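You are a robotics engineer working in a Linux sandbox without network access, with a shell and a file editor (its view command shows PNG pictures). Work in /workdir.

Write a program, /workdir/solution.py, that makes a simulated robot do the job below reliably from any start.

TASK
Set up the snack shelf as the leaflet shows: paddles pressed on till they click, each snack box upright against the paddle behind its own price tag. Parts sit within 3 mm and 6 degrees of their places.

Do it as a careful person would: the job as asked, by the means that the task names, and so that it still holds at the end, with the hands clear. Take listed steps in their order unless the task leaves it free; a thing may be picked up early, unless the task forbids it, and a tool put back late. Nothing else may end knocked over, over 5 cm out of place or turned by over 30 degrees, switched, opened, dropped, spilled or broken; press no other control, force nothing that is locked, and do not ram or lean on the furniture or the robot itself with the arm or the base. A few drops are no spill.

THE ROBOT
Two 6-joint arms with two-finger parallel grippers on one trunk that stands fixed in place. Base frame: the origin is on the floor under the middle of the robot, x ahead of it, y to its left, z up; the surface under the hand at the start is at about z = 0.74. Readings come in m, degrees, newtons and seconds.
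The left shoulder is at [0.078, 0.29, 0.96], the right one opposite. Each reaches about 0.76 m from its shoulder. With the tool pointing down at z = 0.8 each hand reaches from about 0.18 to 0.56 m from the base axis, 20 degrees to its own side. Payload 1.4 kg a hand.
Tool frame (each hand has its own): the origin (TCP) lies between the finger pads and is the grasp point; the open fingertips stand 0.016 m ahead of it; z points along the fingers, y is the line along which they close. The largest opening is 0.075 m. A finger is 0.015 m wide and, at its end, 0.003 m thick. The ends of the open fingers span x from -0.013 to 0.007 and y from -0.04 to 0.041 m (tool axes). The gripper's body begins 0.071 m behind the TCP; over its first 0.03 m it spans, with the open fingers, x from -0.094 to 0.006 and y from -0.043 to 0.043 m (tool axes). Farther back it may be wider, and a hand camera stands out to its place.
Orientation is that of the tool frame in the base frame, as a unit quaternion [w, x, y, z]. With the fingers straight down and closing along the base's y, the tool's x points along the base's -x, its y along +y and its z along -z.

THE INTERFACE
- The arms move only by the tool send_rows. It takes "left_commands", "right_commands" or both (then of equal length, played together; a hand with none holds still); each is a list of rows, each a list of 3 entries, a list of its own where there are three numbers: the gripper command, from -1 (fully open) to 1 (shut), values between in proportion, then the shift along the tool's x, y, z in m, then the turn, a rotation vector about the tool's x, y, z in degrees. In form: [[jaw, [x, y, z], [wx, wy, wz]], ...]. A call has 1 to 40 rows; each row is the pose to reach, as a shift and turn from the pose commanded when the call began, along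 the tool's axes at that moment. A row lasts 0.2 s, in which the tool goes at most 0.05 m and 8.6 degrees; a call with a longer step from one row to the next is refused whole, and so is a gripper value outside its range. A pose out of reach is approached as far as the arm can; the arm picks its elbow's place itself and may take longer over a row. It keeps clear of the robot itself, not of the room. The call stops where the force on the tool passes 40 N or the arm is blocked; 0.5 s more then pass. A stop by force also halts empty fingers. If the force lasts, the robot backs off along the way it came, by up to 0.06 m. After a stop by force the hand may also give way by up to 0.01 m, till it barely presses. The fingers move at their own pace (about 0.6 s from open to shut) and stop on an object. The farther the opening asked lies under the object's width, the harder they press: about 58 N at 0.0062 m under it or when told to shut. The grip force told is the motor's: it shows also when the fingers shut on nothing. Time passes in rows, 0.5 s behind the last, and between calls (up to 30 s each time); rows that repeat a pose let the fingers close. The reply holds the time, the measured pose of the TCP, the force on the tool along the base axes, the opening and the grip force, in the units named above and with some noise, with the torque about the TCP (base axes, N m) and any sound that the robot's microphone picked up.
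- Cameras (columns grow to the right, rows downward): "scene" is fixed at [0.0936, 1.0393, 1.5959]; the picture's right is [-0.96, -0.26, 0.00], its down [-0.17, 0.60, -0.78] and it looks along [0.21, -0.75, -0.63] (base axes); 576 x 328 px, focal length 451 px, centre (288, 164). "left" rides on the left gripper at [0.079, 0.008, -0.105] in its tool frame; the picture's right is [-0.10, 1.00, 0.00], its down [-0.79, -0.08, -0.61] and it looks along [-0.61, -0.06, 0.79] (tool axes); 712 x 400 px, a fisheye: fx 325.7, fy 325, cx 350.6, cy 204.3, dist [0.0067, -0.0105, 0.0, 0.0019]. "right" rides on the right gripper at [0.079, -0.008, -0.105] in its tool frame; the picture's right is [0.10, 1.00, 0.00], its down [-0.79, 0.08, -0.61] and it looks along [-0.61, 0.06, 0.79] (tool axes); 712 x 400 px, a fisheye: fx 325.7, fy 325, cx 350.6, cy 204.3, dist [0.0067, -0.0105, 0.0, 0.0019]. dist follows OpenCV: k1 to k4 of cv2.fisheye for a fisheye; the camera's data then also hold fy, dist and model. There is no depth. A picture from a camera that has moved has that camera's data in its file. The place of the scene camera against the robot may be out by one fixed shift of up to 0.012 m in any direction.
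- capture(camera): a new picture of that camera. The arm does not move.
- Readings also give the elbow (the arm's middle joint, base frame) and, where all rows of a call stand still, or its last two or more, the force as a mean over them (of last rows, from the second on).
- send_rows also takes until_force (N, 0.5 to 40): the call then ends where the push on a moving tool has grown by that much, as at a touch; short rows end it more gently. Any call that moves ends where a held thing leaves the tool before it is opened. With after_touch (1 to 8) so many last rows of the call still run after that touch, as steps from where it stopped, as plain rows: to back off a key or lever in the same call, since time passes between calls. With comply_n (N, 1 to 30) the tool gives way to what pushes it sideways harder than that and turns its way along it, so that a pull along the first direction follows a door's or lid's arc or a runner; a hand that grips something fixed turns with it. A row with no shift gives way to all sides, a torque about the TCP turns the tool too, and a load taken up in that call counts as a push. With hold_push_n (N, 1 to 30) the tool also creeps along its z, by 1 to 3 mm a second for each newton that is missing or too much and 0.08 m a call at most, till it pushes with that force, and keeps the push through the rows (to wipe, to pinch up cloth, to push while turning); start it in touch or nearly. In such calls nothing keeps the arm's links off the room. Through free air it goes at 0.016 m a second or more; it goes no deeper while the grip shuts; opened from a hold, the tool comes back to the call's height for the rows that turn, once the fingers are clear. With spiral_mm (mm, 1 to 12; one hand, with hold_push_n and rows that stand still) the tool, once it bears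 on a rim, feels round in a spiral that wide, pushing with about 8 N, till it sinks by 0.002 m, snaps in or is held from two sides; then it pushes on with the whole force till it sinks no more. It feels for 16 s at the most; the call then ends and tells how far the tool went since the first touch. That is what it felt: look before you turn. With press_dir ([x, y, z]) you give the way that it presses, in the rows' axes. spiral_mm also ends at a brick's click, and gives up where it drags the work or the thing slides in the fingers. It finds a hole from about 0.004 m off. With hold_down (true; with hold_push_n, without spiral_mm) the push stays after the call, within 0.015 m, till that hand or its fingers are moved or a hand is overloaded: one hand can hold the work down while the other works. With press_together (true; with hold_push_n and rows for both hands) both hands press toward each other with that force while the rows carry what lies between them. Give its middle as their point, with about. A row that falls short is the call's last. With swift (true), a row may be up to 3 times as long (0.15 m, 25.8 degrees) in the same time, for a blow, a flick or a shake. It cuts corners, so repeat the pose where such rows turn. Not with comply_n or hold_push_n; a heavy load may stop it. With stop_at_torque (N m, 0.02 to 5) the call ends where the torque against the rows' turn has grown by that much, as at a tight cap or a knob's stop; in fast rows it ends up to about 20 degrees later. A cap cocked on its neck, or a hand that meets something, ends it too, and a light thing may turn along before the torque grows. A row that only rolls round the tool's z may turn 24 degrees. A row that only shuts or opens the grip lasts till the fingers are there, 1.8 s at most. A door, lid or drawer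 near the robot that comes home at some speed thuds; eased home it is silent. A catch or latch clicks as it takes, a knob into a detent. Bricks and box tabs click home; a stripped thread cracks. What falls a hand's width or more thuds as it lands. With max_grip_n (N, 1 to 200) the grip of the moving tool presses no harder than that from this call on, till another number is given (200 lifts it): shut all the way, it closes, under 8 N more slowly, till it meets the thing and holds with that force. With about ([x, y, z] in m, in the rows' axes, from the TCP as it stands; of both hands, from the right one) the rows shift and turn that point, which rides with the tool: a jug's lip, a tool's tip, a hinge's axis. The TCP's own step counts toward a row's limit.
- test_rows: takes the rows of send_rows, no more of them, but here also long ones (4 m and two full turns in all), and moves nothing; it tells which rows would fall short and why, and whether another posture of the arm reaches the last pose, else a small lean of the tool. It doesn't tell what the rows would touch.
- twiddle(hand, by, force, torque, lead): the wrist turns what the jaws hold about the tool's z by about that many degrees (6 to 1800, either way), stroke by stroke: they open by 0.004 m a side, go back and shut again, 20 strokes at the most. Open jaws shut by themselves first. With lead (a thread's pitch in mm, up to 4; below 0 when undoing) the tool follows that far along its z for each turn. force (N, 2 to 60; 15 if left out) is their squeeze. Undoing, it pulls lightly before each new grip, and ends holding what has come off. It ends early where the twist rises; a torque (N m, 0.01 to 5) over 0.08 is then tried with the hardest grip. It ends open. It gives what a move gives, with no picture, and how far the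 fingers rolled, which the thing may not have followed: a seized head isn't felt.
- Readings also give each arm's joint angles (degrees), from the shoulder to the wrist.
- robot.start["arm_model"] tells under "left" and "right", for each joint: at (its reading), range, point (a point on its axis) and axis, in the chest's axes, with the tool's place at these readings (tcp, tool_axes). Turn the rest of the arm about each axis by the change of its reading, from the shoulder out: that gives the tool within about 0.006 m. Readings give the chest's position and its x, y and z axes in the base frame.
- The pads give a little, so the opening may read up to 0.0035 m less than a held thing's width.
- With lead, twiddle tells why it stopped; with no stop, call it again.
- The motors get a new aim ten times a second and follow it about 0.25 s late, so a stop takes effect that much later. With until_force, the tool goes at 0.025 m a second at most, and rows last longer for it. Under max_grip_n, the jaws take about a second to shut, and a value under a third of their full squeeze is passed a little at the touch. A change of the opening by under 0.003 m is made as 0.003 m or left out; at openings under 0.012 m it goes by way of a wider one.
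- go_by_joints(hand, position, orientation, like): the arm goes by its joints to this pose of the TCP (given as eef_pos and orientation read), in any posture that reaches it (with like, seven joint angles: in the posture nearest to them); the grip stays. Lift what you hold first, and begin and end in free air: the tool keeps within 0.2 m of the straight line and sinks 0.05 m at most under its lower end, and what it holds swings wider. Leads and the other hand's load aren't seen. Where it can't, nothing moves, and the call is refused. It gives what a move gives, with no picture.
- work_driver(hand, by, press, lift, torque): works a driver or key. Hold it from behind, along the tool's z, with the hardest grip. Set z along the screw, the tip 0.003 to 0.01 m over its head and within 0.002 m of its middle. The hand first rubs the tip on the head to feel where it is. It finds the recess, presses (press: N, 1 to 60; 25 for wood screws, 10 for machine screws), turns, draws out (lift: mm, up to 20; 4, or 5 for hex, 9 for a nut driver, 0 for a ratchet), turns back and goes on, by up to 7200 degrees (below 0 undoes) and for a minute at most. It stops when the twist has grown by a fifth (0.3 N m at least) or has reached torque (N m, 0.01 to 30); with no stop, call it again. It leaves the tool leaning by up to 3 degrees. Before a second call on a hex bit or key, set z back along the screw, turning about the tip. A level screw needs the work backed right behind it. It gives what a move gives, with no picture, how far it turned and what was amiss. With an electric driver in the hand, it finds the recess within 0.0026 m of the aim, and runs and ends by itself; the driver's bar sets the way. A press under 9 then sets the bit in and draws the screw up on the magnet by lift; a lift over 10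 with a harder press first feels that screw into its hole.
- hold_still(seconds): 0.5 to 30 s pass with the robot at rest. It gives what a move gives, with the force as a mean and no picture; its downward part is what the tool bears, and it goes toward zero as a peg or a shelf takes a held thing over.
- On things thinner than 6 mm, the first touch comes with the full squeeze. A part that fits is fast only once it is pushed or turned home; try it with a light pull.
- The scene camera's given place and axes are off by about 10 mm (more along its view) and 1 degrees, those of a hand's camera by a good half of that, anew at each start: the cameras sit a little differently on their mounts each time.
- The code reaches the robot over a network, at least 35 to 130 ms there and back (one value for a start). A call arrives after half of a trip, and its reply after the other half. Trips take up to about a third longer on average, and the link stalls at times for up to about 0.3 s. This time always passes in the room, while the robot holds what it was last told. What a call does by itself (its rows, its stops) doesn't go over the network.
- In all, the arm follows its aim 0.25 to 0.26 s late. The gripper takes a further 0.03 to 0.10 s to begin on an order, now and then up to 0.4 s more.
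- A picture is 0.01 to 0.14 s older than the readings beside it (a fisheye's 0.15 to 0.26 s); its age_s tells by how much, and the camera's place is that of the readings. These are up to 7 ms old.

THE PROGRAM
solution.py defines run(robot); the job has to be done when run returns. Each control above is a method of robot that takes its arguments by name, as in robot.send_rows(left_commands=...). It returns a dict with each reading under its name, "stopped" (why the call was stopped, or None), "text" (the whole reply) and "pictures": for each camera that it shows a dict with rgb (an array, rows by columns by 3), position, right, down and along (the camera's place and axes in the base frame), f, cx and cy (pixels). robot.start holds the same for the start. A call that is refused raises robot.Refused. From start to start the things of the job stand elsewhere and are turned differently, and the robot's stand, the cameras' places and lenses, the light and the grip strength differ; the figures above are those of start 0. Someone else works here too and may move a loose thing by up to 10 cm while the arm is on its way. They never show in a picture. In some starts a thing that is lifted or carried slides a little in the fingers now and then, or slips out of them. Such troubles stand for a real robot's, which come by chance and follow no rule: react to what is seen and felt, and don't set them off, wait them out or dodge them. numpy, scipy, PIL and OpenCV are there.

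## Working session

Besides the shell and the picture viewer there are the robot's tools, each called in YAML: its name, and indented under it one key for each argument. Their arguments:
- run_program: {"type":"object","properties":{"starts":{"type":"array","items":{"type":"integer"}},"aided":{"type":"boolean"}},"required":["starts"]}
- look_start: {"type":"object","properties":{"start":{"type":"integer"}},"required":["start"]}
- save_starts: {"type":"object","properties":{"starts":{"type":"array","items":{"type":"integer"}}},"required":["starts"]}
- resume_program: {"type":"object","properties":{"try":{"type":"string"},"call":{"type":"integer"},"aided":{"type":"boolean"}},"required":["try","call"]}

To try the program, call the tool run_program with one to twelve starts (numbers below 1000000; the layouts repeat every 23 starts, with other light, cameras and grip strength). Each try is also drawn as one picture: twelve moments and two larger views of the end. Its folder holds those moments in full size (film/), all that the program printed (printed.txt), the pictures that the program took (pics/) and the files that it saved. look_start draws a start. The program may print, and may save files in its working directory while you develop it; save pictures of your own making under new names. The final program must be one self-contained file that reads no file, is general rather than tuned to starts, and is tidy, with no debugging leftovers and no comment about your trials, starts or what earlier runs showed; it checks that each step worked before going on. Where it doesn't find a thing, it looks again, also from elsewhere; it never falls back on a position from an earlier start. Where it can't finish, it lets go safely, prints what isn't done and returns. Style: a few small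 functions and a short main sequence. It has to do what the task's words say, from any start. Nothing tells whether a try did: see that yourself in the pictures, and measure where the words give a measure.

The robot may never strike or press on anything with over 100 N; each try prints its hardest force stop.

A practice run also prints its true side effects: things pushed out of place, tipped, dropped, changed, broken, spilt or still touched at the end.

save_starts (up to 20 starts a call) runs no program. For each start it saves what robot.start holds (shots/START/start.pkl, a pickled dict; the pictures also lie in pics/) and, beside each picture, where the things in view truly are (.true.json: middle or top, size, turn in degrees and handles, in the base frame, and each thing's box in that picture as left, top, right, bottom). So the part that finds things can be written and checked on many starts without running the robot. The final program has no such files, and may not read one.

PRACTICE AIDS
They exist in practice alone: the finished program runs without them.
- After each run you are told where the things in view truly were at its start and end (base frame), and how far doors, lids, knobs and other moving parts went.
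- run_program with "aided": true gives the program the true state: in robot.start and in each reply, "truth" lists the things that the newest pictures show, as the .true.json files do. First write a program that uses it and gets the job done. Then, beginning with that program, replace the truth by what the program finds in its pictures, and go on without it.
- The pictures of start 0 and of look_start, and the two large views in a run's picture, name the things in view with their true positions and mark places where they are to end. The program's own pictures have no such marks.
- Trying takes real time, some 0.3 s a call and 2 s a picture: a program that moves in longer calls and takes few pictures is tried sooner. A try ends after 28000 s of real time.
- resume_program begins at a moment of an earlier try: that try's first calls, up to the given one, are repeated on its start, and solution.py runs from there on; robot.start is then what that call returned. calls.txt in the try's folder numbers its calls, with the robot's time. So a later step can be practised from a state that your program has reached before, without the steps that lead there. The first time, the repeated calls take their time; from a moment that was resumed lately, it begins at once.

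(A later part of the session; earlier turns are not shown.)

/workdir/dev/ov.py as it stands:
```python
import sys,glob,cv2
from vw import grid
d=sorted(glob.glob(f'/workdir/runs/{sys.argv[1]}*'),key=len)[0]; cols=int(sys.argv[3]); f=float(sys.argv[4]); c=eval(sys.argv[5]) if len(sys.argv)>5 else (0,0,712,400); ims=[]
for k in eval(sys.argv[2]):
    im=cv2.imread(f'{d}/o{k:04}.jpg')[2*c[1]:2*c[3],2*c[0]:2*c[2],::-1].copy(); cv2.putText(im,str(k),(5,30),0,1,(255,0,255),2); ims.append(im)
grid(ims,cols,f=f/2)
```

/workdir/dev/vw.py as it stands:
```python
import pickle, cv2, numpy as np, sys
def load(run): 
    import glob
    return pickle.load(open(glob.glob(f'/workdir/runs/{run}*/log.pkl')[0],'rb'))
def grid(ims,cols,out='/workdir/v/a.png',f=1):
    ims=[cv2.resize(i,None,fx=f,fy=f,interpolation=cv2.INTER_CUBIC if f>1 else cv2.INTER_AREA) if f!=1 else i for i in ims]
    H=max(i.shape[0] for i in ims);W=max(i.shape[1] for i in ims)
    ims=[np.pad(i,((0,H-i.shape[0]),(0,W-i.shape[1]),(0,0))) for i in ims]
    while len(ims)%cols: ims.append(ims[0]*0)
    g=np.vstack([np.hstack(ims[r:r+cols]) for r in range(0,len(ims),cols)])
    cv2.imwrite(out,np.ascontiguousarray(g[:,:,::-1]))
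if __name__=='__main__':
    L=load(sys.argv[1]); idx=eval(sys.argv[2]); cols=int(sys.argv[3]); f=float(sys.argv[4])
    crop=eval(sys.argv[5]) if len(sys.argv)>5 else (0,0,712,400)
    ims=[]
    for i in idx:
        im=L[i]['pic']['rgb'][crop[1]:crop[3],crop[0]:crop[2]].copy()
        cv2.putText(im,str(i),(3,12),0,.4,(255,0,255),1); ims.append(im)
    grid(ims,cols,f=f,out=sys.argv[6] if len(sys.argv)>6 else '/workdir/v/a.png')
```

```bash
cd /workdir; cat src/f_arm.py src/d_world.py
```

```text
# ---------------------------------------------------------------- keeping clear

TRUNK = (-300, 162, -700, 700, 0, 188)


class Obstacles:
    """Upright columns round boxes; since they reach down to the table, what clears them also does so higher up."""

    def __init__(self, solids):
        frames, halves, tops = [], [], []
        for pose, boxes in solids:
            axis = pose[:3, abs(pose[2, :3]).argmin()]
            frame = flat(*pose[:2, 3], np.degrees(np.arctan2(axis[1], axis[0])))
            for box in boxes:
                corners = carry(inv(frame) @ pose, grid(*box))
                low, high = corners.min(0), corners.max(0)
                frames.append(inv(frame @ move(*(low + high)[:2] / 2)))
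                halves.append((high - low)[:2] / 2)
                tops.append(high[2])
        self.frames, self.halves, self.tops = np.array(frames), np.array(halves), np.array(tops)

    def distance(self, points, pick=slice(None)):
        frames = self.frames[pick]
        aside = abs(np.einsum('...j,kij->...ki', points[..., :2], frames[:, :2, :2], optimize=True) + frames[:, :2, 3]) - self.halves[pick]
        above = points[..., 2:] - self.tops[pick]
        return np.sqrt((np.maximum(aside, 0) ** 2).sum(-1) + np.maximum(above, 0) ** 2) + np.minimum(np.maximum(aside.max(-1), above), 0)

    def clearance(self, poses, balls):
        """The least distance of the balls from the columns and the table, for each pose."""
        points = carry(poses, balls[..., :3])
        middles = points.mean(-2)
        near = (self.distance(middles) < norm(points - middles[..., None, :], axis=-1).max() + 60).any(0)
        apart = self.distance(points, near).min(-1, initial=1000)
        return (np.minimum(apart, points[..., 2]) - balls[..., 3]).min(-1)


def solids_round(arm, but):
    """All that the arm must keep clear of: the things, the trunk, and the other arm where it is parked."""
    parked = (0, 340, *sorted((-arm.side * 360, -arm.side * 700)), 0, 500)
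    return arm.world.solids(np.eye(4), but) + [(np.eye(4), np.reshape([TRUNK, parked], (-1, 3, 2)))]


# ---------------------------------------------------------------- moving

# How far the aim has to lead a joint against its friction, when it turns down and when it turns up.
SLACK = np.array([[-.6, -2.1, -1.25, -1.1, -1, -.85], [.6, 1.35, .9, 1.05, 1.05, .85]])
PLAY = np.array([.22, .3, .35, .35, .4, .5])  # turning a joint back by less than this does more harm than good
RUN_UP = np.array([.6, .8, .9, .9, .9, .9])
STIFFNESS = np.radians([80, 80, 80, 10, 10, 10])  # N m for each degree of lead
BEND = np.array([0, -.49, 1, -.51, 0, 0])  # bends a stretched elbow and leaves the tool about where it is


class Missing(Exception):
    """A thing is not where it was thought to be."""


class Arm(Linkage):
    def __init__(self, robot, world, name):
        super().__init__(world, name, robot.start)
        self.robot, self.slack, self.opening, self.held, self.squeeze = robot, SLACK.copy(), 75, None, 200
        self.way, self.reply, self.clicked, self.grasp = np.zeros(6), robot.start, False, 0

    def angles(self):
        """The joint readings less what the links give under the motors' push."""
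        return self.q + self.errors[GIVE] * np.clip(self.aim - self.q, -2, 2)

    def relax(self):
        self.way = np.zeros(6)
        self.send([self.angles()] * 2)

    def take_in(self, reply):
        before, self.reply = self.q, reply
        self.clicked |= any(word in str(reply.get('heard')) for word in ('snap', 'click'))
        self.read(reply)
        self.drift(self.q - before)

    def resume(self):
        """Sets the commanded pose to the aim outright, which rows, being relative, cannot do."""
        self.aim = self.aim.clip(LOW, HIGH)
        tool = forward(self.side, self.aim)
        with contextlib.suppress(self.robot.Refused):
            self.take_in(self.robot.go_by_joints(
                hand=self.name, position=((tool[:3, 3] + [0, 0, TABLE]) / 1000).tolist(),
                orientation=np.roll(Rotation.from_matrix(tool[:3, :3]).as_quat(), 1).tolist(), like=np.insert(self.aim, 2, 0).tolist()))

    def send(self, aims):
        """Runs through these joint aims; tells whether it got to their end."""
        rows = [self.aim]
        for aim in np.clip(aims, LOW, HIGH):
            poses = forward(self.side, np.linspace(rows[-1], aim, 9))
            steps = step_of(inv(poses[:-1]) @ poses[1:]) * 8
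            count = int(max(norm(steps[:, :3], axis=1).max() / 46, norm(steps[:, 3:], axis=1).max() / 8)) + 1
            rows += list(np.linspace(rows[-1], aim, count + 1)[1:])
        for first in range(1, len(rows), 40):
            some = np.array(rows[first:first + 40])
            steps = step_of(inv(forward(self.side, self.aim)) @ forward(self.side, some))
            commands = [[1 - self.opening / 37.5, (step[:3] / 1000).tolist(), step[3:].tolist()] for step in steps]
            self.take_in(self.robot.send_rows(**{self.name + '_commands': commands}, max_grip_n=self.squeeze))
            self.aim = some[-1]
            if self.reply['stopped'] or 'out of reach' in self.reply['text']:
                self.way, self.aim = np.zeros(6), self.q
                for arm in self.world.members[:2]:
                    arm.resume()
                self.check_grip()
                return False
        return True

    def check_grip(self):
        if self.held and self.gap < self.grasp - 1:
            self.grasp = 0
            self.set_fingers(0, self.squeeze)
            self.grasp = self.gap
            if self.gap < 1:
                part, self.held = self.held, None
                raise Missing(part)

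    def follow(self, path, free=False, pace=.7):
        """Moves through these joint readings, leading each joint by its friction; in free air it learns that anew.

        The wrist lags more than the other joints, so it turns by only pace a row.
        """
        aims, run, start = [], np.zeros(6), self.angles()
        for end in [q for a, b in zip([start, *path], path) for q in np.linspace(a, b, int(abs(b - a)[3:5].max() / pace) + 2)[1:]]:
            way = np.where(abs(end - start) > PLAY, np.sign(end - start), self.way)
            lead = np.where(way > 0, self.slack[1], self.slack[0]) * abs(way)
            aims += [start + lead] * int((way != self.way).any()) + [end + lead]
            run, self.way = run * (way == self.way) + way * (end - start), way
            start = np.where(way * (end - start) > 0, end, start)
        done, miss = self.send(aims + aims[-1:]), self.angles() - end
        if done and free and abs(miss).max() < 1.2:
            share = np.where(self.way == [[-1], [1]], .4, .25) * (run > .8 * RUN_UP) * ((BEND == 0) | (end[2] > 50))
            self.slack = (self.slack - share * miss.clip(-.6, .6)).clip(SLACK - .9, SLACK + .9)
        if done and free and abs(miss).max() > 1.8: log('EVENT miss', miss)  # DEV
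        log('   moved', miss * 10, self.way, end[2], self.reply[self.name + '_wrist_force'])
        return done

    def joints_along(self, tools):
        """Joint readings for these poses; where the wrist is at a limit, the tool leans rather than miss the point."""
        leaning = self.poses_at(self.joints_for(tools).clip(LOW + 2, HIGH - [1.5, 1.5, 1.5, 4, 1.5, 1.5]))
        leaning[..., 3] = tools[..., 3]
        q = self.joints_for(leaning)
        return (q + np.maximum(30 - q[..., 2:3], 0) * BEND).clip(LOW + 2, HIGH - 1.5)

    def slide(self, tools, pace=12):
        """Moves on straight lines through these poses, by pace a row."""
        path = [self.pose()]
        for tool in tools:
            way = step_of(inv(path[-1]) @ tool)
            count = int(max(norm(way[:3]), norm(way[3:])) / pace) + 1
            path += list(path[-1] @ pose_of(np.linspace(0 * way, way, count + 1)[1:]))
        return self.follow(self.joints_along(np.array(path[1:])))

    def lift(self, height, pace=12):
        return self.slide([move(z=height) @ self.pose()], pace)

    def room_at(self, tools):
        """Degrees to spare at these poses, by the readings and in truth."""
        q = self.joints_for(tools)
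        return np.minimum(room(q), room(q + self.errors[OFFSET]) + 1)

    def bringing(self, pose):
        """The tool's pose at which the held part has this pose."""
        return pose @ inv(self.held.local)

    def balls(self):
        load = carry(self.held.local, self.held.shape.points[::6]) if self.held else np.zeros((0, 3))
        return np.vstack([hand_balls(self.side, max(self.gap, self.opening)), np.pad(load, ((0, 0), (0, 1)))])

    def travel(self, tool):
        """Goes up, across and down, on the lowest way that keeps well clear."""
        start, balls, obstacles, ways = self.pose(), self.balls(), Obstacles(solids_round(self, self.held)), []
        for extra in (-1000, 0, 25, 50, 80, 120, 170):
            top = max(start[2, 3], tool[2, 3]) + extra
            up, down = [self.joints_along(move(z=np.linspace(0, max(top - end[2, 3], 0), 5)) @ end) for end in (start, tool)]
            across = np.linspace(up[-1], down[-1], 30)
            clear = obstacles.clearance(self.poses_at(across), balls)
            wanted = np.minimum(22, np.minimum(clear[0] + norm(across - across[0], axis=1), clear[-1] + norm(across - across[-1], axis=1)) - 2)
            rise, sink = [*up[1:], up[-1]] * int(top > start[2, 3]), [down[-1], *down[:0:-1]] * int(top > tool[2, 3])
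            between = list(np.linspace(up[-1], down[-1], int(abs(down[-1] - up[-1])[2] / 10) + 2)[1:-1])
            ways.append((min(0, (clear - wanted).min()) - max(extra, 0) / 100, rise + between + sink + [down[0]]))
            if (clear > wanted).all():
                break
        *path, goal = [self.angles(), *max(ways, key=lambda way: way[0])[1]]
        back = path[-1] - goal
        easing = [goal + back * left / abs(back).max() for left in (2.5, .8) if abs(back).max() > 1.5 * left]
        return self.follow(path[1:] + easing + [goal], free=True, pace=np.inf)

    def settle(self, tool, onward):
        """Comes to the pose with every joint turning the way it will go on turning toward the next pose."""
        goal, then = self.joints_along(np.array([tool, onward]))
        way = np.where(abs(then - goal) > .2, np.sign(then - goal), 1)
        back = goal - way * np.maximum(abs(then - goal) * 9 / norm((onward - tool)[:3, 3]), RUN_UP)
        first = np.where(way * (self.angles() - back) > 0, np.minimum(way * back, way * self.angles() - PLAY - .05) * way, back)
        rows = int(norm((tool - self.pose())[:3, 3]) / 12) + 2
        return self.follow([*np.linspace(self.angles(), first, rows)[1:], first, *np.linspace(first, goal, 4)[1:]], free=True)

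    def lead_for(self, force):
        """The lead of the joints at which the held part's foot pushes with this force."""
        places = (self.poses_at(self.angles() + np.eye(7, 6, -1) * .01) @ self.held.local)[:, :3, 3]
        return np.degrees((places[1:] - places[0]) @ force) / 10 / STIFFNESS

    def guide(self, poses, forces):
        """Takes the held part through these poses, pushing with these forces where it meets something."""
        q = self.joints_along(self.bringing(np.array(poses)))
        return self.slide(self.poses_at(q + [self.lead_for(force) for force in forces]), 2.5)

    def press(self, force):
        """Pushes the held part straight down and eases off again; tells whether something clicked."""
        forces = [*np.linspace(3, force, 5), *[force] * 3, *np.linspace(force, 3, 5), 2, 2]
        self.way = np.zeros(6)
        self.send(self.angles() + np.outer(forces, self.lead_for([0, 0, -1])))
        return self.clicked

    def set_fingers(self, opening, squeeze=200):
        self.opening, self.squeeze = opening, squeeze
        self.send([self.aim] * 3)

    def look(self, close_up=False):
        return Picture(self, self.robot.capture(camera=self.name)['pictures'][self.name], close_up)


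# ---------------------------------------------------------------- where things are

# An arm's errors: joint offsets, their drift, sag under gravity, give under the motors' push, base shift, camera mount.
OFFSET, DRIFT, SAG, GIVE, BASE, MOUNT = np.split(np.arange(31), [6, 12, 16, 22, 25])
USUAL = np.r_[np.zeros(12), 0, -.2, 1.4, 1, -.4, -.1, -.1, -.1, -.1, -.1, np.zeros(9)]
WANDER = np.array([.12, .15, .15, .2, .2, .2])
SPREAD = np.r_[2, 2.5, 2.5, 3, 3, 3, WANDER, .1, .15, .5, .8, [.12] * 6, 4, 4, 2, 5, 5, 9, .7, .7, .7]
ON_TABLE = np.array([1, 1, 0, 0, 0, 1])
MODEL_ERROR = np.diag([.15, .15, .15, .1, .1, .1]) ** 2


class World:
    """One Kalman filter over both arms' errors and the poses of all things."""

    def __init__(self):
        self.members, self.doubt = [], np.zeros((0, 0))

    @property
    def things(self):
        return [member for member in self.members if isinstance(member, Thing) and member.located()]

    def enrol(self, member, spread):
        member.slots = len(self.doubt) + np.arange(len(spread))
        self.members.append(member)
        self.doubt = np.pad(self.doubt, (0, len(spread)))
        self.unsettle(member.slots, np.diag(spread) ** 2)

    def unsettle(self, slots, doubt):
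        self.doubt[slots] = self.doubt[:, slots] = 0
        self.doubt[np.ix_(slots, slots)] = doubt

    def state(self):
        return self.doubt.copy(), [(member, dict(vars(member))) for member in self.members]

    def restore(self, state):
        self.doubt = state[0].copy()
        for member, values in state[1]:
            vars(member).update(values)

    def fade(self, slots, kept, spread):
        self.doubt[slots] *= kept[:, None]
        self.doubt[:, slots] *= kept
        self.doubt[slots, slots] += (1 - kept ** 2) * spread ** 2

    def view(self, picture, thing):
        """The thing in the camera's frame, and how that changes with the filter's state."""
        slots = np.unique(np.r_[picture.arm.slots, thing.chain()])
        change = np.vstack([np.zeros(len(self.doubt)), np.eye(len(self.doubt))[slots] * .01])
        poses = inv(picture.camera(change)) @ thing.pose(change)
        slopes = np.zeros((6, len(self.doubt)))
        slopes[:, slots] = step_of(inv(poses[0]) @ poses[1:]).T * 100
        return poses[0], slopes

    def solids(self, frame, but):
        return [(frame @ thing.pose(), thing.shape.boxes) for thing in self.things if thing is not but]

    def fit(self, picture, thing, tries=1):
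        guess, slopes = self.view(picture, thing)
        doubt, others, fits = slopes @ self.doubt @ slopes.T + MODEL_ERROR, self.solids(inv(picture.camera()), thing), []
        while not fits or len(fits) < tries and fits[-1].spread > 2 and fits[-1].support < .85:
            fits.append(Fit(picture, thing.shape, guess, doubt, others, len(fits)))
        return max(fits, key=lambda fit: fit.support)

    def learn(self, picture, thing, fit):
        soften = inv(np.eye(6) + fit.sureness @ MODEL_ERROR)
        sureness, pull, done = soften @ fit.sureness, soften @ fit.pull, np.zeros(len(self.doubt))
        for _ in range(2):
            now, slopes = self.view(picture, thing)
            gain = self.doubt @ slopes.T @ inv(np.eye(6) + sureness @ slopes @ self.doubt @ slopes.T)
            change = gain @ (pull - sureness @ (step_of(inv(fit.pose) @ now) - slopes @ done))
            for member in self.members:
                member.shift((change - done)[member.slots])
            done = change
        self.doubt -= gain @ sureness @ slopes @ self.doubt
        self.doubt = (self.doubt + self.doubt.T) / 2

    def measure(self, picture, thing, least=.55, tries=3):
        """Corrects the estimates by what the picture shows of the thing, if the fit is good."""
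        fit = self.fit(picture, thing, tries)
        fit.good = fit.support > least and fit.surprise < 6
        if fit.good:
            self.learn(picture, thing, fit)
        return fit


class Thing:
    """A shape at a pose that is kept relative to its bearer: the table (None), another thing or an arm."""

    def __init__(self, world, kind, bearer=None):
        self.world, self.kind, self.shape, self.local, self.bearer = world, kind, kind.shape, np.eye(4), bearer
        self.known, self.latched, self.passing, self.planned = False, False, False, None
        world.enrol(self, np.zeros(6))

    def located(self):
        return self.known and (not isinstance(self.bearer, Thing) or self.bearer.located())

    def pose(self, change=None):
        local = self.local if change is None else self.local @ pose_of(change[..., self.slots])
        return local if self.bearer is None else self.bearer.pose(change) @ local

    def chain(self):
        return self.slots if self.bearer is None else np.r_[self.slots, self.bearer.chain()]

    def shift(self, step):
        self.local = self.local @ pose_of(step)

    def slip(self):
        """How far it sits in the hand from the grip that was planned."""
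        return norm(step_of(self.local @ self.planned))

    def put(self, bearer, local, spread):
        """Starts the estimate anew."""
        self.bearer, self.local = bearer, local
        self.world.unsettle(self.slots, 0)
        self.loosen(spread)

    def loosen(self, spread):
        """Adds doubt along the bearer's axes: about the TCP when in a hand, else about the thing's own origin."""
        axes = inv(self.local) @ (np.eye(4) if isinstance(self.bearer, Linkage) else move(*self.local[:3, 3]))
        slopes = step_of(axes @ pose_of(np.eye(6) * .01) @ inv(axes)).T * 100 * spread
        self.world.doubt[np.ix_(self.slots, self.slots)] += slopes @ slopes.T


class Linkage:
    """An arm's readings and what is known of their errors."""

    def __init__(self, world, name, start):
        self.world, self.name, self.side, self.errors = world, name, SIDE[name], USUAL.copy()
        world.enrol(self, SPREAD)
        self.read(start)
        self.aim, self.table_colour = self.q, None
        shot = start['pictures'][name]
        camera = move(*np.array(shot['position']) * 1000 - [0, 0, TABLE])
        camera[:3, :3] = Rotation.from_matrix(np.c_[shot['right'], shot['down'], shot['along']]).as_matrix()
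        self.bracket = inv(forward(self.side, self.q)) @ camera

    def read(self, reply):
        """Takes the joint angles, sharpened by the finer reading of the tool's pose."""
        tool = move(*np.array(reply[self.name + '_eef_pos']) * 1000 - [0, 0, TABLE])
        tool[:3, :3] = Rotation.from_quat(np.roll(reply[self.name + '_orientation'], -1)).as_matrix()
        q, trust = np.delete(reply[self.name + '_joint angles'], 2), np.repeat([.3, .6], 3)
        back = inv(forward(self.side, q))
        slopes = step_of(back @ forward(self.side, q + np.eye(6) * .01)) * 100 * trust
        self.q = q + np.linalg.solve(slopes @ slopes.T + np.eye(6), slopes @ (trust * step_of(back @ tool)))
        self.gap = reply[self.name + '_finger_gap'] * 1000

    def misreading(self, q, errors):
        """What to add to joint readings to get the true angles."""
        upper, fore, dip = np.radians(np.moveaxis(np.cumsum(q[..., 1:4], -1), -1, 0))
        wrist = 1.6 * np.sin(dip)
        elbow = wrist + 5.2 * np.sin(fore - .24)
        loads = np.stack([elbow + 8.6 * np.sin(upper), elbow, wrist, .5 * np.cos(dip) * -np.cos(np.radians(q[..., 4]))], -1)
        return errors[..., OFFSET] + errors[..., DRIFT] + (errors[..., SAG] * loads) @ np.eye(6)[1:5]

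    def pose(self, change=None, moment=None):
        """The tool's true pose, now or at the moment of a picture."""
        moment, errors = moment or self, self.errors + (0 if change is None else change[..., self.slots])
        q = moment.q + self.misreading(moment.q, errors) + errors[..., GIVE] * np.clip(moment.aim - moment.q, -2, 2)
        return move(*np.moveaxis(errors[..., BASE], -1, 0)) @ forward(self.side, q)

    def poses_at(self, q):
        return move(*self.errors[BASE]) @ forward(self.side, q + self.misreading(q, self.errors))

    def joints_for(self, tool):
        """The readings at which the tool truly has this pose."""
        true = backward(self.side, move(*-self.errors[BASE]) @ tool)
        rough = true - self.misreading(true - self.errors[OFFSET], self.errors)
        return true - self.misreading(rough, self.errors)

    def mount(self, change=None):
        return self.bracket @ pose_of(self.errors[MOUNT] + (0 if change is None else change[..., self.slots[MOUNT]]))

    def chain(self):
        return self.slots

    def shift(self, step):
        self.errors = self.errors + step

    def drift(self, moved):
        kept = np.full(6, np.exp(-norm(moved) / 30))
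        self.errors = self.errors.copy()
        self.errors[DRIFT] *= kept
        self.world.fade(self.slots[DRIFT], kept, WANDER)


def finger_shape(gap):
    outer = [(7, 3.8, 9.2), (6.9, 5.2, 1.2), (7, 7.6, -12.7), (7, 11, -20.8), (6.8, 16.6, -33.8), (6.7, 21.3, -44.8)]
    inner = [(-2.6, 0, 14.5), (-16.3, .3, 2.2), (-29.5, 1.1, -13.8), (-46.8, 2.3, -32.8)]
    edges = []
    for (line, out), side in itertools.product([(outer, 1), (inner, -1)], (-1, 1)):
        line = (np.array(line) + [0, gap / 2, 0]) * [1, side, 1]
        edges += [(a, b, (0, side * out, 0), (1, 0, 0), (DARK, -1, 0)) for a, b in zip(line, line[1:])]
    return Shape([(0, 0, 0, 0, 0, 0)], edges, spacing=1.2)


def calibrate_camera(world, pictures):
    """Finds the table's colour, and the camera's place from the fingers, which stand out in the pictures' mean."""
    table, seen = grid(range(220, 560, 10), range(-400, 401, 10), [0]), []
    for picture in pictures:
        where = picture.at(picture.project(carry(inv(picture.camera()), table)))
        seen += list(picture.smooth()[where][picture.free[where]])
    seen = np.log(np.array(seen) + 12)
    pictures[0].arm.table_colour = seen[np.argsort(seen[:, 0] - seen[:, 2])[len(seen) // 20:len(seen) // 2]].mean(0)
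    mean = copy.copy(pictures[-1])
    mean.rgb, mean.maps = np.mean([picture.rgb for picture in pictures], 0), {}
    mean.free = np.ones_like(mean.free)
    fingers = Thing(world, Kind('fingers', finger_shape(mean.gap), []), mean.arm)
    world.measure(mean, fingers, .45)
```

```bash
cd /workdir; cat lg; ./lg 036_start46 220 296 "^\s*$" | cut -c1-200 | head -150
```

```text
#!/bin/bash
# lg RUN [from] [to] [exclude]
d=$(ls -d /workdir/runs/$1* | head -1)
awk -v a=${2:-0} -v b=${3:-99999} '{n=substr($1,2)+0; if(n>=a&&n<=b) print}' $d/log.txt | grep -v '^\[[0-9]*\]     [a-z]* *[a-z]* *\[' | grep -Ev "${4:-CHECKP}" | sed 's/array(//g; s/, \[\])//; s/  */ /g' | cut -c1-200
[220] moved [ -0.1 -13.8 -14.1 9.2 11.2 3. ] [ 1. -1. 1. -1. 1. 1.] 47.87 [11.4, 7.4, 5.3]
[220] sunk 0 [ 0.8 5.2 16.8 1.4 -0.1 -0.6] 15.12
[222] moved [ 0.8 -1.5 -8.4 5. 1.7 -2.7] [ 1. -1. 1. -1. -1. -1.] 47.88 [12.9, 8.9, 3.1]
[222] sunk 1 [ 0.3 -1.2 2.5 -0.2 -0.4 0.3] 0.7
[223] fit track 1.00 n236 s0.7
[223] fit track 0.90 n208 s1.0
[223] fit paddle 0.80 n107 s1.2
[223] fit divider 0.95 n42 s0.2
[223] fit shelf 0.85 n176 s0.9
[223] fit track 0.85 n167 s1.9
[223] fit paddle 1.00 n62 s1.6
[223] seen [ 0.5 -0.5 2.6 0.6 -0.3 0.6] [0.6 0.8 2.8]
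[226] text heard: snap
[229] moved [-1.3 -9.9 11.2 -9.5 -0.9 0.1] [ 0. 1. -1. 1. 0. 0.] 32.68 [-10.5, -8.2, -2.3]
[230] fit shelf 0.89 n204 s2.2
[230] fit track 0.97 n144 s1.8
[230] fit track 0.88 n126 s1.3
[230] fit track 0.87 n94 s1.2
[230] fit paddle 0.98 n83 s1.3
[230] released [-0. -0.2 0.1 0. -0.2 0.2]
[230] CHECKPOINT
[230] PLAN paddle 21.6 right 24 to [ 538.8 -327.5 13. ]
[231] moved [-10.7 7.5 -1. -3. -2.3 -2.1] [-1. -1. 1. -1. -1. -1.] 40.64 [17.6, 2.0, -1.5]
[232] fit shelf 0.81 n73 s2.9
[232] fit paddle 0.58 n53 s0.4
[232] fit divider 0.44 n35 s0.8
[232] fit track 0.46 n32 s0.8
[232] fit paddle 0.47 n118 s5.5
[232] MISSING paddle
[232] LOOK AGAIN [ 634.7 -196.6]
[233] moved [ 1.4 -1.1 -3.2 0.7 3.1 -2. ] [-1. -1. 1. 1. 1. -1.] 107.26 [6.2, -1.3, 2.7]
[234] moved [ 0.7 -1.3 -1.7 -3.1 2.1 1.2] [ 1. 1. -1. -1. 1. 1.] 50.88 [-9.6, 9.1, -4.8]
[236] moved [-3.1 5.9 -1.7 0.9 -1.1 1.1] [-1. -1. 1. -1. 1. 1.] 64.93 [10.8, -6.3, 2.9]
[238] moved [ 1.3 -3. -4.4 4.3 -0.7 0.9] [-1. -1. 1. 1. -1. -1.] 107.39 [6.1, 2.5, 1.5]
[239] moved [ 1.8 -3.8 2.3 -4.8 2.7 1.7] [ 1. -1. 1. -1. 1. 1.] 114.2 [6.3, -0.7, 2.2]
[241] moved [-1. -0.2 -0.9 -4.2 -0.1 0.5] [ 1. 1. -1. -1. 1. 1.] 60.44 [-4.3, -5.6, -1.3]
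[243] moved [ 1.5 9.8 -0.7 1.1 0.2 0.7] [-1. -1. 1. -1. 1. 1.] 62.3 [11.4, 7.2, 3.3]
[245] moved [ 2. 0.8 1.4 1. -0.5 0.9] [-1. -1. 1. 1. -1. -1.] 84.79 [9.6, 2.1, 2.3]
[247] moved [ 0.7 2.2 -3.6 4.7 0.5 -0.4] [-1. -1. 1. 1. 1. 1.] 88.38 [7.7, 1.1, 2.0]
[249] moved [ 0.5 -1.5 -0.6 2.5 1.2 1. ] [-1. 1. -1. -1. -1. -1.] 69.22 [-10.8, 1.5, -3.0]
[251] moved [ 3.5 2.9 2.4 -1. 2.3 -1.2] [-1. -1. 1. 1. 1. 1.] 79.8 [10.3, -2.7, 1.9]
[252] STOCK shelf [443.6 -1.2 -0.1] -90 [124. 94.]
[252] STOCK leaflet [688.2 62.3 0. ] -91 [113. 89.]
[252] STOCK yellow box [318. 409.4 -0. ] 105 [113. 88.]
[252] STOCK red box [449.7 367.5 -0.1] 71 [129. 89.]
[252] STOCK green box [ 385.2 -399.4 -0.1] 117 [128. 86.]
[252] STOCK track [446.4 89.7 13.2] -90 [129. 94.]
[252] STOCK track [448.2 -90.6 12.6] -90 [123. 93.]
[252] STOCK track [447.8 -1.2 12.8] -90 [123. 95.]
[252] STOCK tag block [ 259.3 -234.2 0. ] 74 [134. 92.]
[252] STOCK yellow tag [ 293.7 -244.2 4. ] 74 [116. 78.]
[252] STOCK red tag [ 224. -224.5 4. ] 74 [117. 83.]
[252] STOCK green tag [ 258.9 -234. 4. ] 74 [104. 78.]
[252] STOCK divider [ 480.8 -217.4 4. ] 95 [117. 84.]
[252] STOCK divider [ 477. -173.3 4.1] 95 [115. 81.]
[252] STOCK rack [ 479.6 -196.3 0. ] 95 [88. 76.]
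[252] STOCK paddle [509. -1.1 26. ] -90 [122. 89.]
[252] STOCK paddle [ 633.7 -197.8 13. ] 33 [116. 87.]
[252] STOCK paddle [508.1 89.2 26.3] -90 [101. 73.]
[252] ERR [-0.8 0.1 1. 4.5 -2.2 1.3] [ 0. -0.3 0.6 0.7] [-0.5 -0.1 -0.1 -0.2 -0.1 -0.2] [ 0.3 -2.8 -3.1] [ 3.7 1.2 10.7 0.2 -0.2 -0.3]
[252] ERR [-0.8 -0.8 0.8 4.1 -1. -0.9] [ 0.1 -0.1 0.5 1. ] [-0.5 -0.1 -0.1 -0.1 -0.2 -0.2] [-1.9 -2.6 -3.6] [ 0.4 -1.8 -14.1 -0.3 0.6 -0.1]
[252] CHECKPOINT
[252] PLAN paddle 21.5 right 24 to [ 592.5 -381.2 13. ]
[253] moved [ 0.2 -6.9 -0.8 -11.8 0.7 1.3] [ 1. 1. -1. -1. -1. -1.] 41.52 [-18.7, -2.3, -0.2]
[254] fit shelf 0.82 n86 s1.9
[254] fit paddle 0.79 n71 s0.6
[254] fit paddle 0.74 n34 s0.3
[254] fit track 0.75 n47 s0.9
[254] WIDE paddle 0.72 0.87 18.53 1.89 [ 0.3 -0.3 -0.2 0.7 0.6 -0. ]
[254] fit paddle 0.87 n117 s1.9
[255] moved [ 0.2 -12.9 10.2 -3.8 2.2 0.6] [ 1. 1. 1. -1. 1. 1.] 42.5 [-2.8, -1.4, 2.1]
[256] fit paddle 0.76 n63 s1.7
[256] fit shelf 0.80 n62 s0.8
[256] fit divider 0.91 n44 s1.9
[256] fit track 0.57 n25 s0.4
[256] fit paddle 0.74 n119 s0.7
[256] hover miss [-4.5 -0.2 -7. 0.5 -0.6 -0. ]
[257] moved [-2.5 -1.6 9.6 -3.6 -1.8 -2.9] [ 1. 1. 1. -1. 1. 1.] 42.27 [-15.0, -2.2, 1.4]
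[258] fit paddle 0.86 n60 s0.3
[258] fit shelf 0.90 n47 s0.7
[258] fit divider 0.94 n47 s1.6
[258] fit divider 0.76 n20 s0.3
[258] fit paddle 0.75 n118 s1.1
[258] hover miss [ 4.5 -0.4 1.1 -0.2 0.4 -0. ]
[259] moved [-0.8 -2.3 2.4 2.3 2.3 0.6] [ 1. 1. 1. -1. 1. 1.] 41.93 [0.9, -0.4, 2.4]
[260] fit paddle 0.85 n61 s1.5
[260] fit shelf 0.85 n54 s1.2
[260] fit divider 0.96 n47 s1.0
[260] fit divider 0.68 n21 s0.1
[260] fit paddle 0.77 n119 s0.8
[260] hover miss [ 2.1 -0.2 -1.4 0.1 0.4 0.1]
[261] moved [-0.1 -3.1 -1.8 8.5 1.9 1. ] [ 1. 1. 1. -1. 1. 1.] 43.54 [-4.0, -1.3, 3.2]
[262] grip [ 0.1 0. 3.3 -0.1 -0.4 -0.2] 23.1 58.1
[263] moved [ 0.7 4.7 10.6 -7.4 0.2 -0.6] [ 1. -1. -1. 1. 1. 1.] 40.45 [2.5, -0.3, -4.4]
[264] fit paddle 0.82 n58 s0.5
[264] fit shelf 0.85 n50 s0.3
[264] fit divider 0.94 n47 s0.4
[264] fit divider 0.61 n20 s0.1
[264] fit paddle 0.96 n96 s0.6
[264] CHECKPOINT
[264] PLAN paddle 19.9 right False to [ 592.5 -381.2 13. ]
[265] moved [-2. 11.6 -5.3 5.6 -6.3 0.4] [-1. -1. 1. -1. 1. 1.] 65.91 [14.7, -0.7, -2.8]
[266] fit green box 1.00 n13 s1.1
[266] fit divider 0.00 n0 s0.0
[266] fit divider 0.00 n0 s0.0
[266] fit shelf 0.00 n0 s0.0
[266] fit paddle 0.96 n97 s0.4
[267] moved [-0.4 -7.4 5.3 -2.8 -3. -3. ] [ 1. 1. 1. -1. 1. 1.] 68.13 [0.1, -0.9, 2.7]
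[268] fit divider 0.00 n0 s0.0
[268] fit green box 0.00 n0 s0.0
[268] fit divider 0.00 n0 s0.0
[268] fit shelf 0.00 n0 s0.0
[268] fit paddle 0.98 n97 s0.2
[269] moved [ 0.4 -6.7 1.6 -9.2 3.8 4.2] [1. 1. 1. 1. 1. 1.] 68.86 [-0.8, -1.2, 4.4]
[269] sunk 0 [-0.4 -0.1 -0.6 0.2 -0.2 -0.3] -0.39
[270] fit divider 0.00 n0 s0.0
[270] fit green box 0.00 n0 s0.0
[270] fit divider 0.00 n0 s0.0
[270] fit shelf 0.00 n0 s0.0
[270] fit paddle 0.93 n97 s1.2
[270] seen [-0.2 -0.1 -0.5 0.2 0.2 -0.4] [ 0.5 0.2 -0.3]
[273] moved [-0.5 8.1 -0.4 1. -0.1 -0.4] [ 0. -1. -1. 1. 0. 0.] 66.91 [-0.7, -0.7, -5.5]
[274] fit green box 1.00 n21 s1.3
[274] fit divider 0.00 n0 s0.0
[274] fit divider 0.00 n0 s0.0
[274] fit shelf 0.00 n0 s0.0
[274] fit paddle 0.88 n118 s0.8
[274] released [-0.1 -0.2 0.1 -0.1 0.2 -0.4]
[274] CHECKPOINT
[274] PLAN paddle 11.7 right 33 to [ 480. -320. 0.]
[275] moved [-1.1 -1.9 -0.4 -0.6 4.6 -1. ] [-1. 1. 1. -1. -1. -1.] 97.2 [0.4, -0.3, 3.8]
[276] fit divider 0.67 n54 s1.7
[276] fit shelf 1.00 n12 s1.4
[276] fit green box 0.00 n0 s0.0
[276] fit divider 0.69 n28 s1.0
[276] fit paddle 0.82 n85 s1.2
[277] moved [ 0.2 -1.3 0.2 0.5 1.2 1.1] [ 1. 1. 1. -1. 1. 1.] 98.08 [0.0, -2.4, 3.9]
[278] fit divider 0.96 n55 s0.8
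[278] fit green box 0.00 n0 s0.0
[278] fit divider 0.00 n0 s0.0
[278] fit shelf 0.00 n0 s0.0
[278] fit paddle 0.81 n107 s1.4
[278] hover miss [-0.1 -0.1 -1.3 0. 0.1 0.1]
[279] moved [-0.2 -1.9 2.8 5. 1.3 1.1] [ 1. 1. 1. -1. 1. 1.] 98.18 [-1.5, -1.1, 3.4]
[280] grip [-2.5 -1.7 1. 0.1 -0.5 -0.5] 31.2 58.2
[281] moved [ 0.5 6.2 3.2 -0.8 2.4 1.6] [ 1. -1. 1. 1. 1. 1.] 98.31 [7.0, -3.7, -5.7]
[282] fit divider 0.89 n55 s0.6
[282] fit green box 0.00 n0 s0.0
[282] fit divider 0.00 n0 s0.0
[282] fit shelf 0.00 n0 s0.0
```

```bash
cd /workdir; ./lg 036_start46 282 348 "moved|n0 s|ERR|STOCK (leaf|yellow|red|green|track|divider|rack|shelf)" | cut -c1-160 | head -70; cat dev/tail.py
```

```text
[282] fit divider 0.89 n55 s0.6
[282] WIDE paddle 0.63 0.84 17.01 1.52 [ 0.3 -0.1 -4.7 1.1 0.4 0.1]
[282] fit paddle 0.83 n73 s1.5
[282] CHECKPOINT
[282] PLAN paddle 9.0 right False to [ 240. -320. 0.]
[284] fit green box 0.95 n110 s2.1
[284] fit green tag 0.56 n44 s0.6
[284] fit shelf 0.99 n43 s1.8
[284] fit divider 0.94 n43 s1.4
[284] WIDE paddle 0.23 0.75 62.44 3.47 [ -0.2 -12.2 6.9 -0.3 0.1 0.1]
[284] fit paddle 0.74 n101 s3.5
[284] CHECKPOINT
[284] PLAN paddle 17.2 right False to [ 240. -320. 0.]
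[286] fit green box 0.98 n137 s1.0
[286] fit divider 0.96 n42 s1.2
[286] fit yellow tag 0.91 n26 s1.0
[286] fit green tag 0.97 n18 s0.5
[286] fit paddle 0.68 n101 s0.6
[288] fit green box 0.98 n103 s0.6
[288] fit divider 1.00 n30 s0.6
[288] fit yellow tag 0.93 n21 s0.5
[288] fit green tag 0.90 n12 s0.1
[288] fit paddle 0.75 n101 s0.6
[289] sunk 0 [-0.9 1.2 5.3 0.2 -0.2 -0.1] 5.44
[290] fit green box 0.98 n103 s2.2
[290] fit divider 0.98 n30 s1.4
[290] fit yellow tag 0.89 n21 s0.5
[290] fit green tag 0.57 n11 s0.2
[290] fit paddle 0.76 n101 s0.4
[290] seen [-1.2 1.7 5. 0.4 -0.2 -0.2] [1.2 1.7 5.1]
[294] fit green box 0.89 n108 s0.7
[294] fit shelf 0.92 n76 s1.2
[294] fit divider 0.98 n59 s1.3
[294] fit divider 0.99 n58 s1.0
[294] fit paddle 0.42 n74 s0.9
[294] MISSING paddle
[294] LOOK AGAIN [ 241.2 -321.7]
[304] STOCK tag block [ 258.6 -233.6 0. ] 74 [134. 92.]
[304] STOCK paddle [508.8 -1.5 25.9] -90 [122. 89.]
[304] STOCK paddle MISSING
[304] STOCK paddle [508. 88.9 26.3] -90 [101. 73.]
[346] STOCK tag block [ 258.5 -233.7 0. ] 74 [134. 92.]
[346] STOCK paddle [508.9 -1.2 25.9] -90 [122. 89.]
[346] STOCK paddle MISSING
[346] STOCK paddle [508.3 89.2 26.3] -90 [101. 73.]
[346] CHECKPOINT
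[346] NO PLAN paddle
[346] LOOK AGAIN None


# ================================================================ DEV
import pickle, time, os
np.set_printoptions(precision=1, suppress=True, linewidth=190)
class Dev: w=1; limit=900; secs=3000; t0=None; calls=0; pic=None; fits=[]; n=0; obs=[]; f=None; truth=None
def log(*a):
    if Dev.f: print(f'[{Dev.calls}]', *[round(float(x),2) if isinstance(x,(float,np.floating)) else x for x in a], file=Dev.f, flush=True)
def force(arm): return np.array(arm.reply[arm.name+'_wrist_force']), [l for l in arm.reply['text'].split('\n') if 'sound' in l.lower() or 'click' in l]
def overlay(p,fits):
    im=cv2.resize(p.rgb,None,fx=2,fy=2,interpolation=cv2.INTER_CUBIC)
    for F in fits:
        if hasattr(F,'matched'):
            for u,m in zip(p.project(carry(F.pose,F.edge[0])),F.matched): cv2.circle(im,tuple(np.round((u+.5)*32-8).astype(int).tolist()),16,(0,255,0) if m else (255,0,0),-1,cv2.LINE_AA,4)
    return im
def note(p,t,F):
    if not Dev.f: return
    if p is not Dev.pic: Dev.pic,Dev.fits=p,[]
    Dev.fits.append(F); cv2.imwrite(f'o{Dev.calls:04}.jpg',overlay(p,Dev.fits)[:,:,::-1],[1,80])
    log('    fit',t.kind.name,f'{F.support:.2f} n{F.amount:.0f} s{F.surprise:.1f}')
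    pickle.dump((Dev.calls,t.kind.name,t.bearer is p.arm,p.arm.name,p.gap,p.arm.mount(),p.arm.table_colour,p.focal,p.centre,p.dist,F.guess,F.doubt,F.others,F.pose,F.support),open('obs.pkl','ab'))
def show_stock(job,pictures):
    if not Dev.f: return
    for k,ts in job.stock.items():
        for t in ts: log('STOCK',k.name,*((t.pose()[:3,3],round(yaw_of(t.pose())),np.array(t.note)*100) if t in job.world.things else ['MISSING']))
    for a in job.arms: log('ERR',a.errors[OFFSET],a.errors[SAG],a.errors[GIVE],a.errors[BASE],a.errors[MOUNT])
class P(pickle.Pickler):
    def persistent_id(s,o): return 'robot' if isinstance(o,Count) else ('kind',o.name) if isinstance(o,Kind) and o in STOCK else None
def checkpoint(*state):
    if not Dev.f: return
    for a in state[0].arms: a.reply={k:v for k,v in a.reply.items() if k!='pictures'}
    P(open(f'c{Dev.calls:04}.pkl','wb')).dump(state); log('CHECKPOINT')
def recall(path,robot):
    class U(pickle.Unpickler):
        def persistent_load(s,i): return robot if i=='robot' else [k for k in STOCK if k.name==i[1]][0]
        def find_class(s,m,n): return globals()[n] if n in globals() and not m.startswith('numpy') else super().find_class(m,n)
    Dev.calls=int(path[-8:-4]); return U(open(path,'rb')).load()
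class Cut(BaseException): pass
class Count:
    def __init__(s,r): s._r,s.start,s.Refused=r,r.start,r.Refused; Dev.f=open('log.txt','w'); pickle.dump(r.start,open('start.pkl','wb'))
    def __getattr__(s,n):
        def g(**k):
            Dev.t0=Dev.t0 or time.time()
            if Dev.calls>=Dev.limit or time.time()-Dev.t0>Dev.secs: log('CUT OFF'); raise Cut()
            Dev.calls+=1; r=getattr(s._r,n)(**k); Dev.truth=r.get('truth') or Dev.truth
            pickle.dump((Dev.calls,n,{a:b for a,b in r.items() if a not in('pictures','text')},{a:b for a,b in k.items()}),open('calls.pkl','ab'))
            t=[l for l in r['text'].split('\n') if not l.startswith(('left_','right_','time_s','chest','left joints allow','right joints allow','stops so far')) and l.strip() and n!='capture']
            if t: log('      text',' / '.join(t)[:260])
            return r
        return g
NAMES={'shelf':'shelf','track':'track','paddle':'paddle','divider':'lane divider','tag block':'tag block','rack':'rack','leaflet':'leaflet'}
def truth_of(t):
    if not Dev.truth: return None
    n=t.kind.name.split(); T=[x for x in Dev.truth if (NAMES[t.kind.name] in x['name'] and (n[0]!='shelf' or 'leaflet' not in x['name']) if t.kind.name in NAMES else n[0] in x['name'] and n[1] in x['name'])]
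    c=t.shape.corners.reshape(-1,3); c=(c.min(0)+c.max(0))/2*[1,1,1]
    if t.kind is SHELF: c[2]=35
    p=carry(t.pose(),c[None])[0]; T=[x for x in T if 'centre' in x]
    if not T: return None
    x=min(T,key=lambda x:norm(np.array(x['centre'])*1000-[0,0,TABLE]-p))
    return np.r_[np.array(x['centre'])*1000-[0,0,TABLE]-p,(x['yaw']-yaw_of(t.pose())+90)%180-90,x['tilt']-np.degrees(np.arccos(np.clip(t.pose()[2,2],-1,1)))]
def compare(arm,targets):
    if not Dev.f: return
    for t in dict.fromkeys([*targets,arm.held]):
        e=truth_of(t) if t else None
        if e is not None: log('    true',t.kind.name,np.round(e).astype(int),*(['slip',round(t.slip(),1)] if t is arm.held else []))
```

```bash
cd /workdir; dev/py ov.py 036_start46 "[276,278,282,284,286,288,290,292,294]" 3 0.7; ls runs/036_start46 | head -20; sed -n 280,297p runs/036_start46/calls.txt | cut -c1-200
```

```text
c0044.pkl
c0053.pkl
c0063.pkl
c0071.pkl
c0082.pkl
c0091.pkl
c0113.pkl
c0123.pkl
c0136.pkl
c0145.pkl
c0156.pkl
c0164.pkl
c0178.pkl
c0187.pkl
c0206.pkl
c0214.pkl
c0230.pkl
c0252.pkl
c0264.pkl
c0274.pkl
280 627.1 s send_rows
281 629.3 s send_rows
282 629.3 s capture
283 639.5 s send_rows
284 639.6 s capture
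285 642.8 s send_rows
286 642.9 s capture
287 646.7 s send_rows
288 646.7 s capture
289 649.1 s send_rows
290 649.1 s capture
291 650.5 s send_rows
292 651.8 s send_rows
293 659.8 s send_rows
294 659.8 s capture
295 664.0 s send_rows
296 664.1 s capture
297 666.8 s send_rows[ WARN:0@0.059] global loadsave.cpp:275 findDecoder imread_('/workdir/runs/036_start46/o0292.jpg'): can't open/read file: check file path/integrity
Traceback (most recent call last):
  File "/workdir/dev/ov.py", line 5, in <module>
    im=cv2.imread(f'{d}/o{k:04}.jpg')[2*c[1]:2*c[3],2*c[0]:2*c[2],::-1].copy(); cv2.putText(im,str(k),(5,30),0,1,(255,0,255),2); ims.append(im)
       ~~~~~~~~~~~~~~~~~~~~~~~~~~~~~~^^^^^^^^^^^^^^^^^^^^^^^^^^^^^^^^^^
TypeError: 'NoneType' object is not subscriptable
```

```bash
cd /workdir; dev/py ov.py 036_start46 "[276,278,282,284,286,288,290,294]" 3 0.6 "(120,0,600,400)"; grep -E "^\[(27[4-9]|28[0-9]|29[0-4])\]" runs/036_start46/log.txt | grep -E "true|text" | cut -c1-160; grep -n -i -E "slid|slip|someone|moved" runs/036_start46/*.txt | grep -v log.txt | head
```

```text
[274]     true paddle [17  7  0  0  0]
[276]     true paddle [17  7  0  0  0]
[278]     true paddle [17  7  0  0  0]
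[282]     true paddle [ 12   5 -12   0   0] slip 9.4
[284]     true paddle [21  5  0  0  1] slip 14.0
[286]     true paddle [19  5  1  1  0] slip 0.2
[288]     true paddle [21  5  0  0  0] slip 0.2
[290]     true paddle [21  5  1  0  1] slip 0.3
[294]     true paddle [19 46 -4 -3 50]
```

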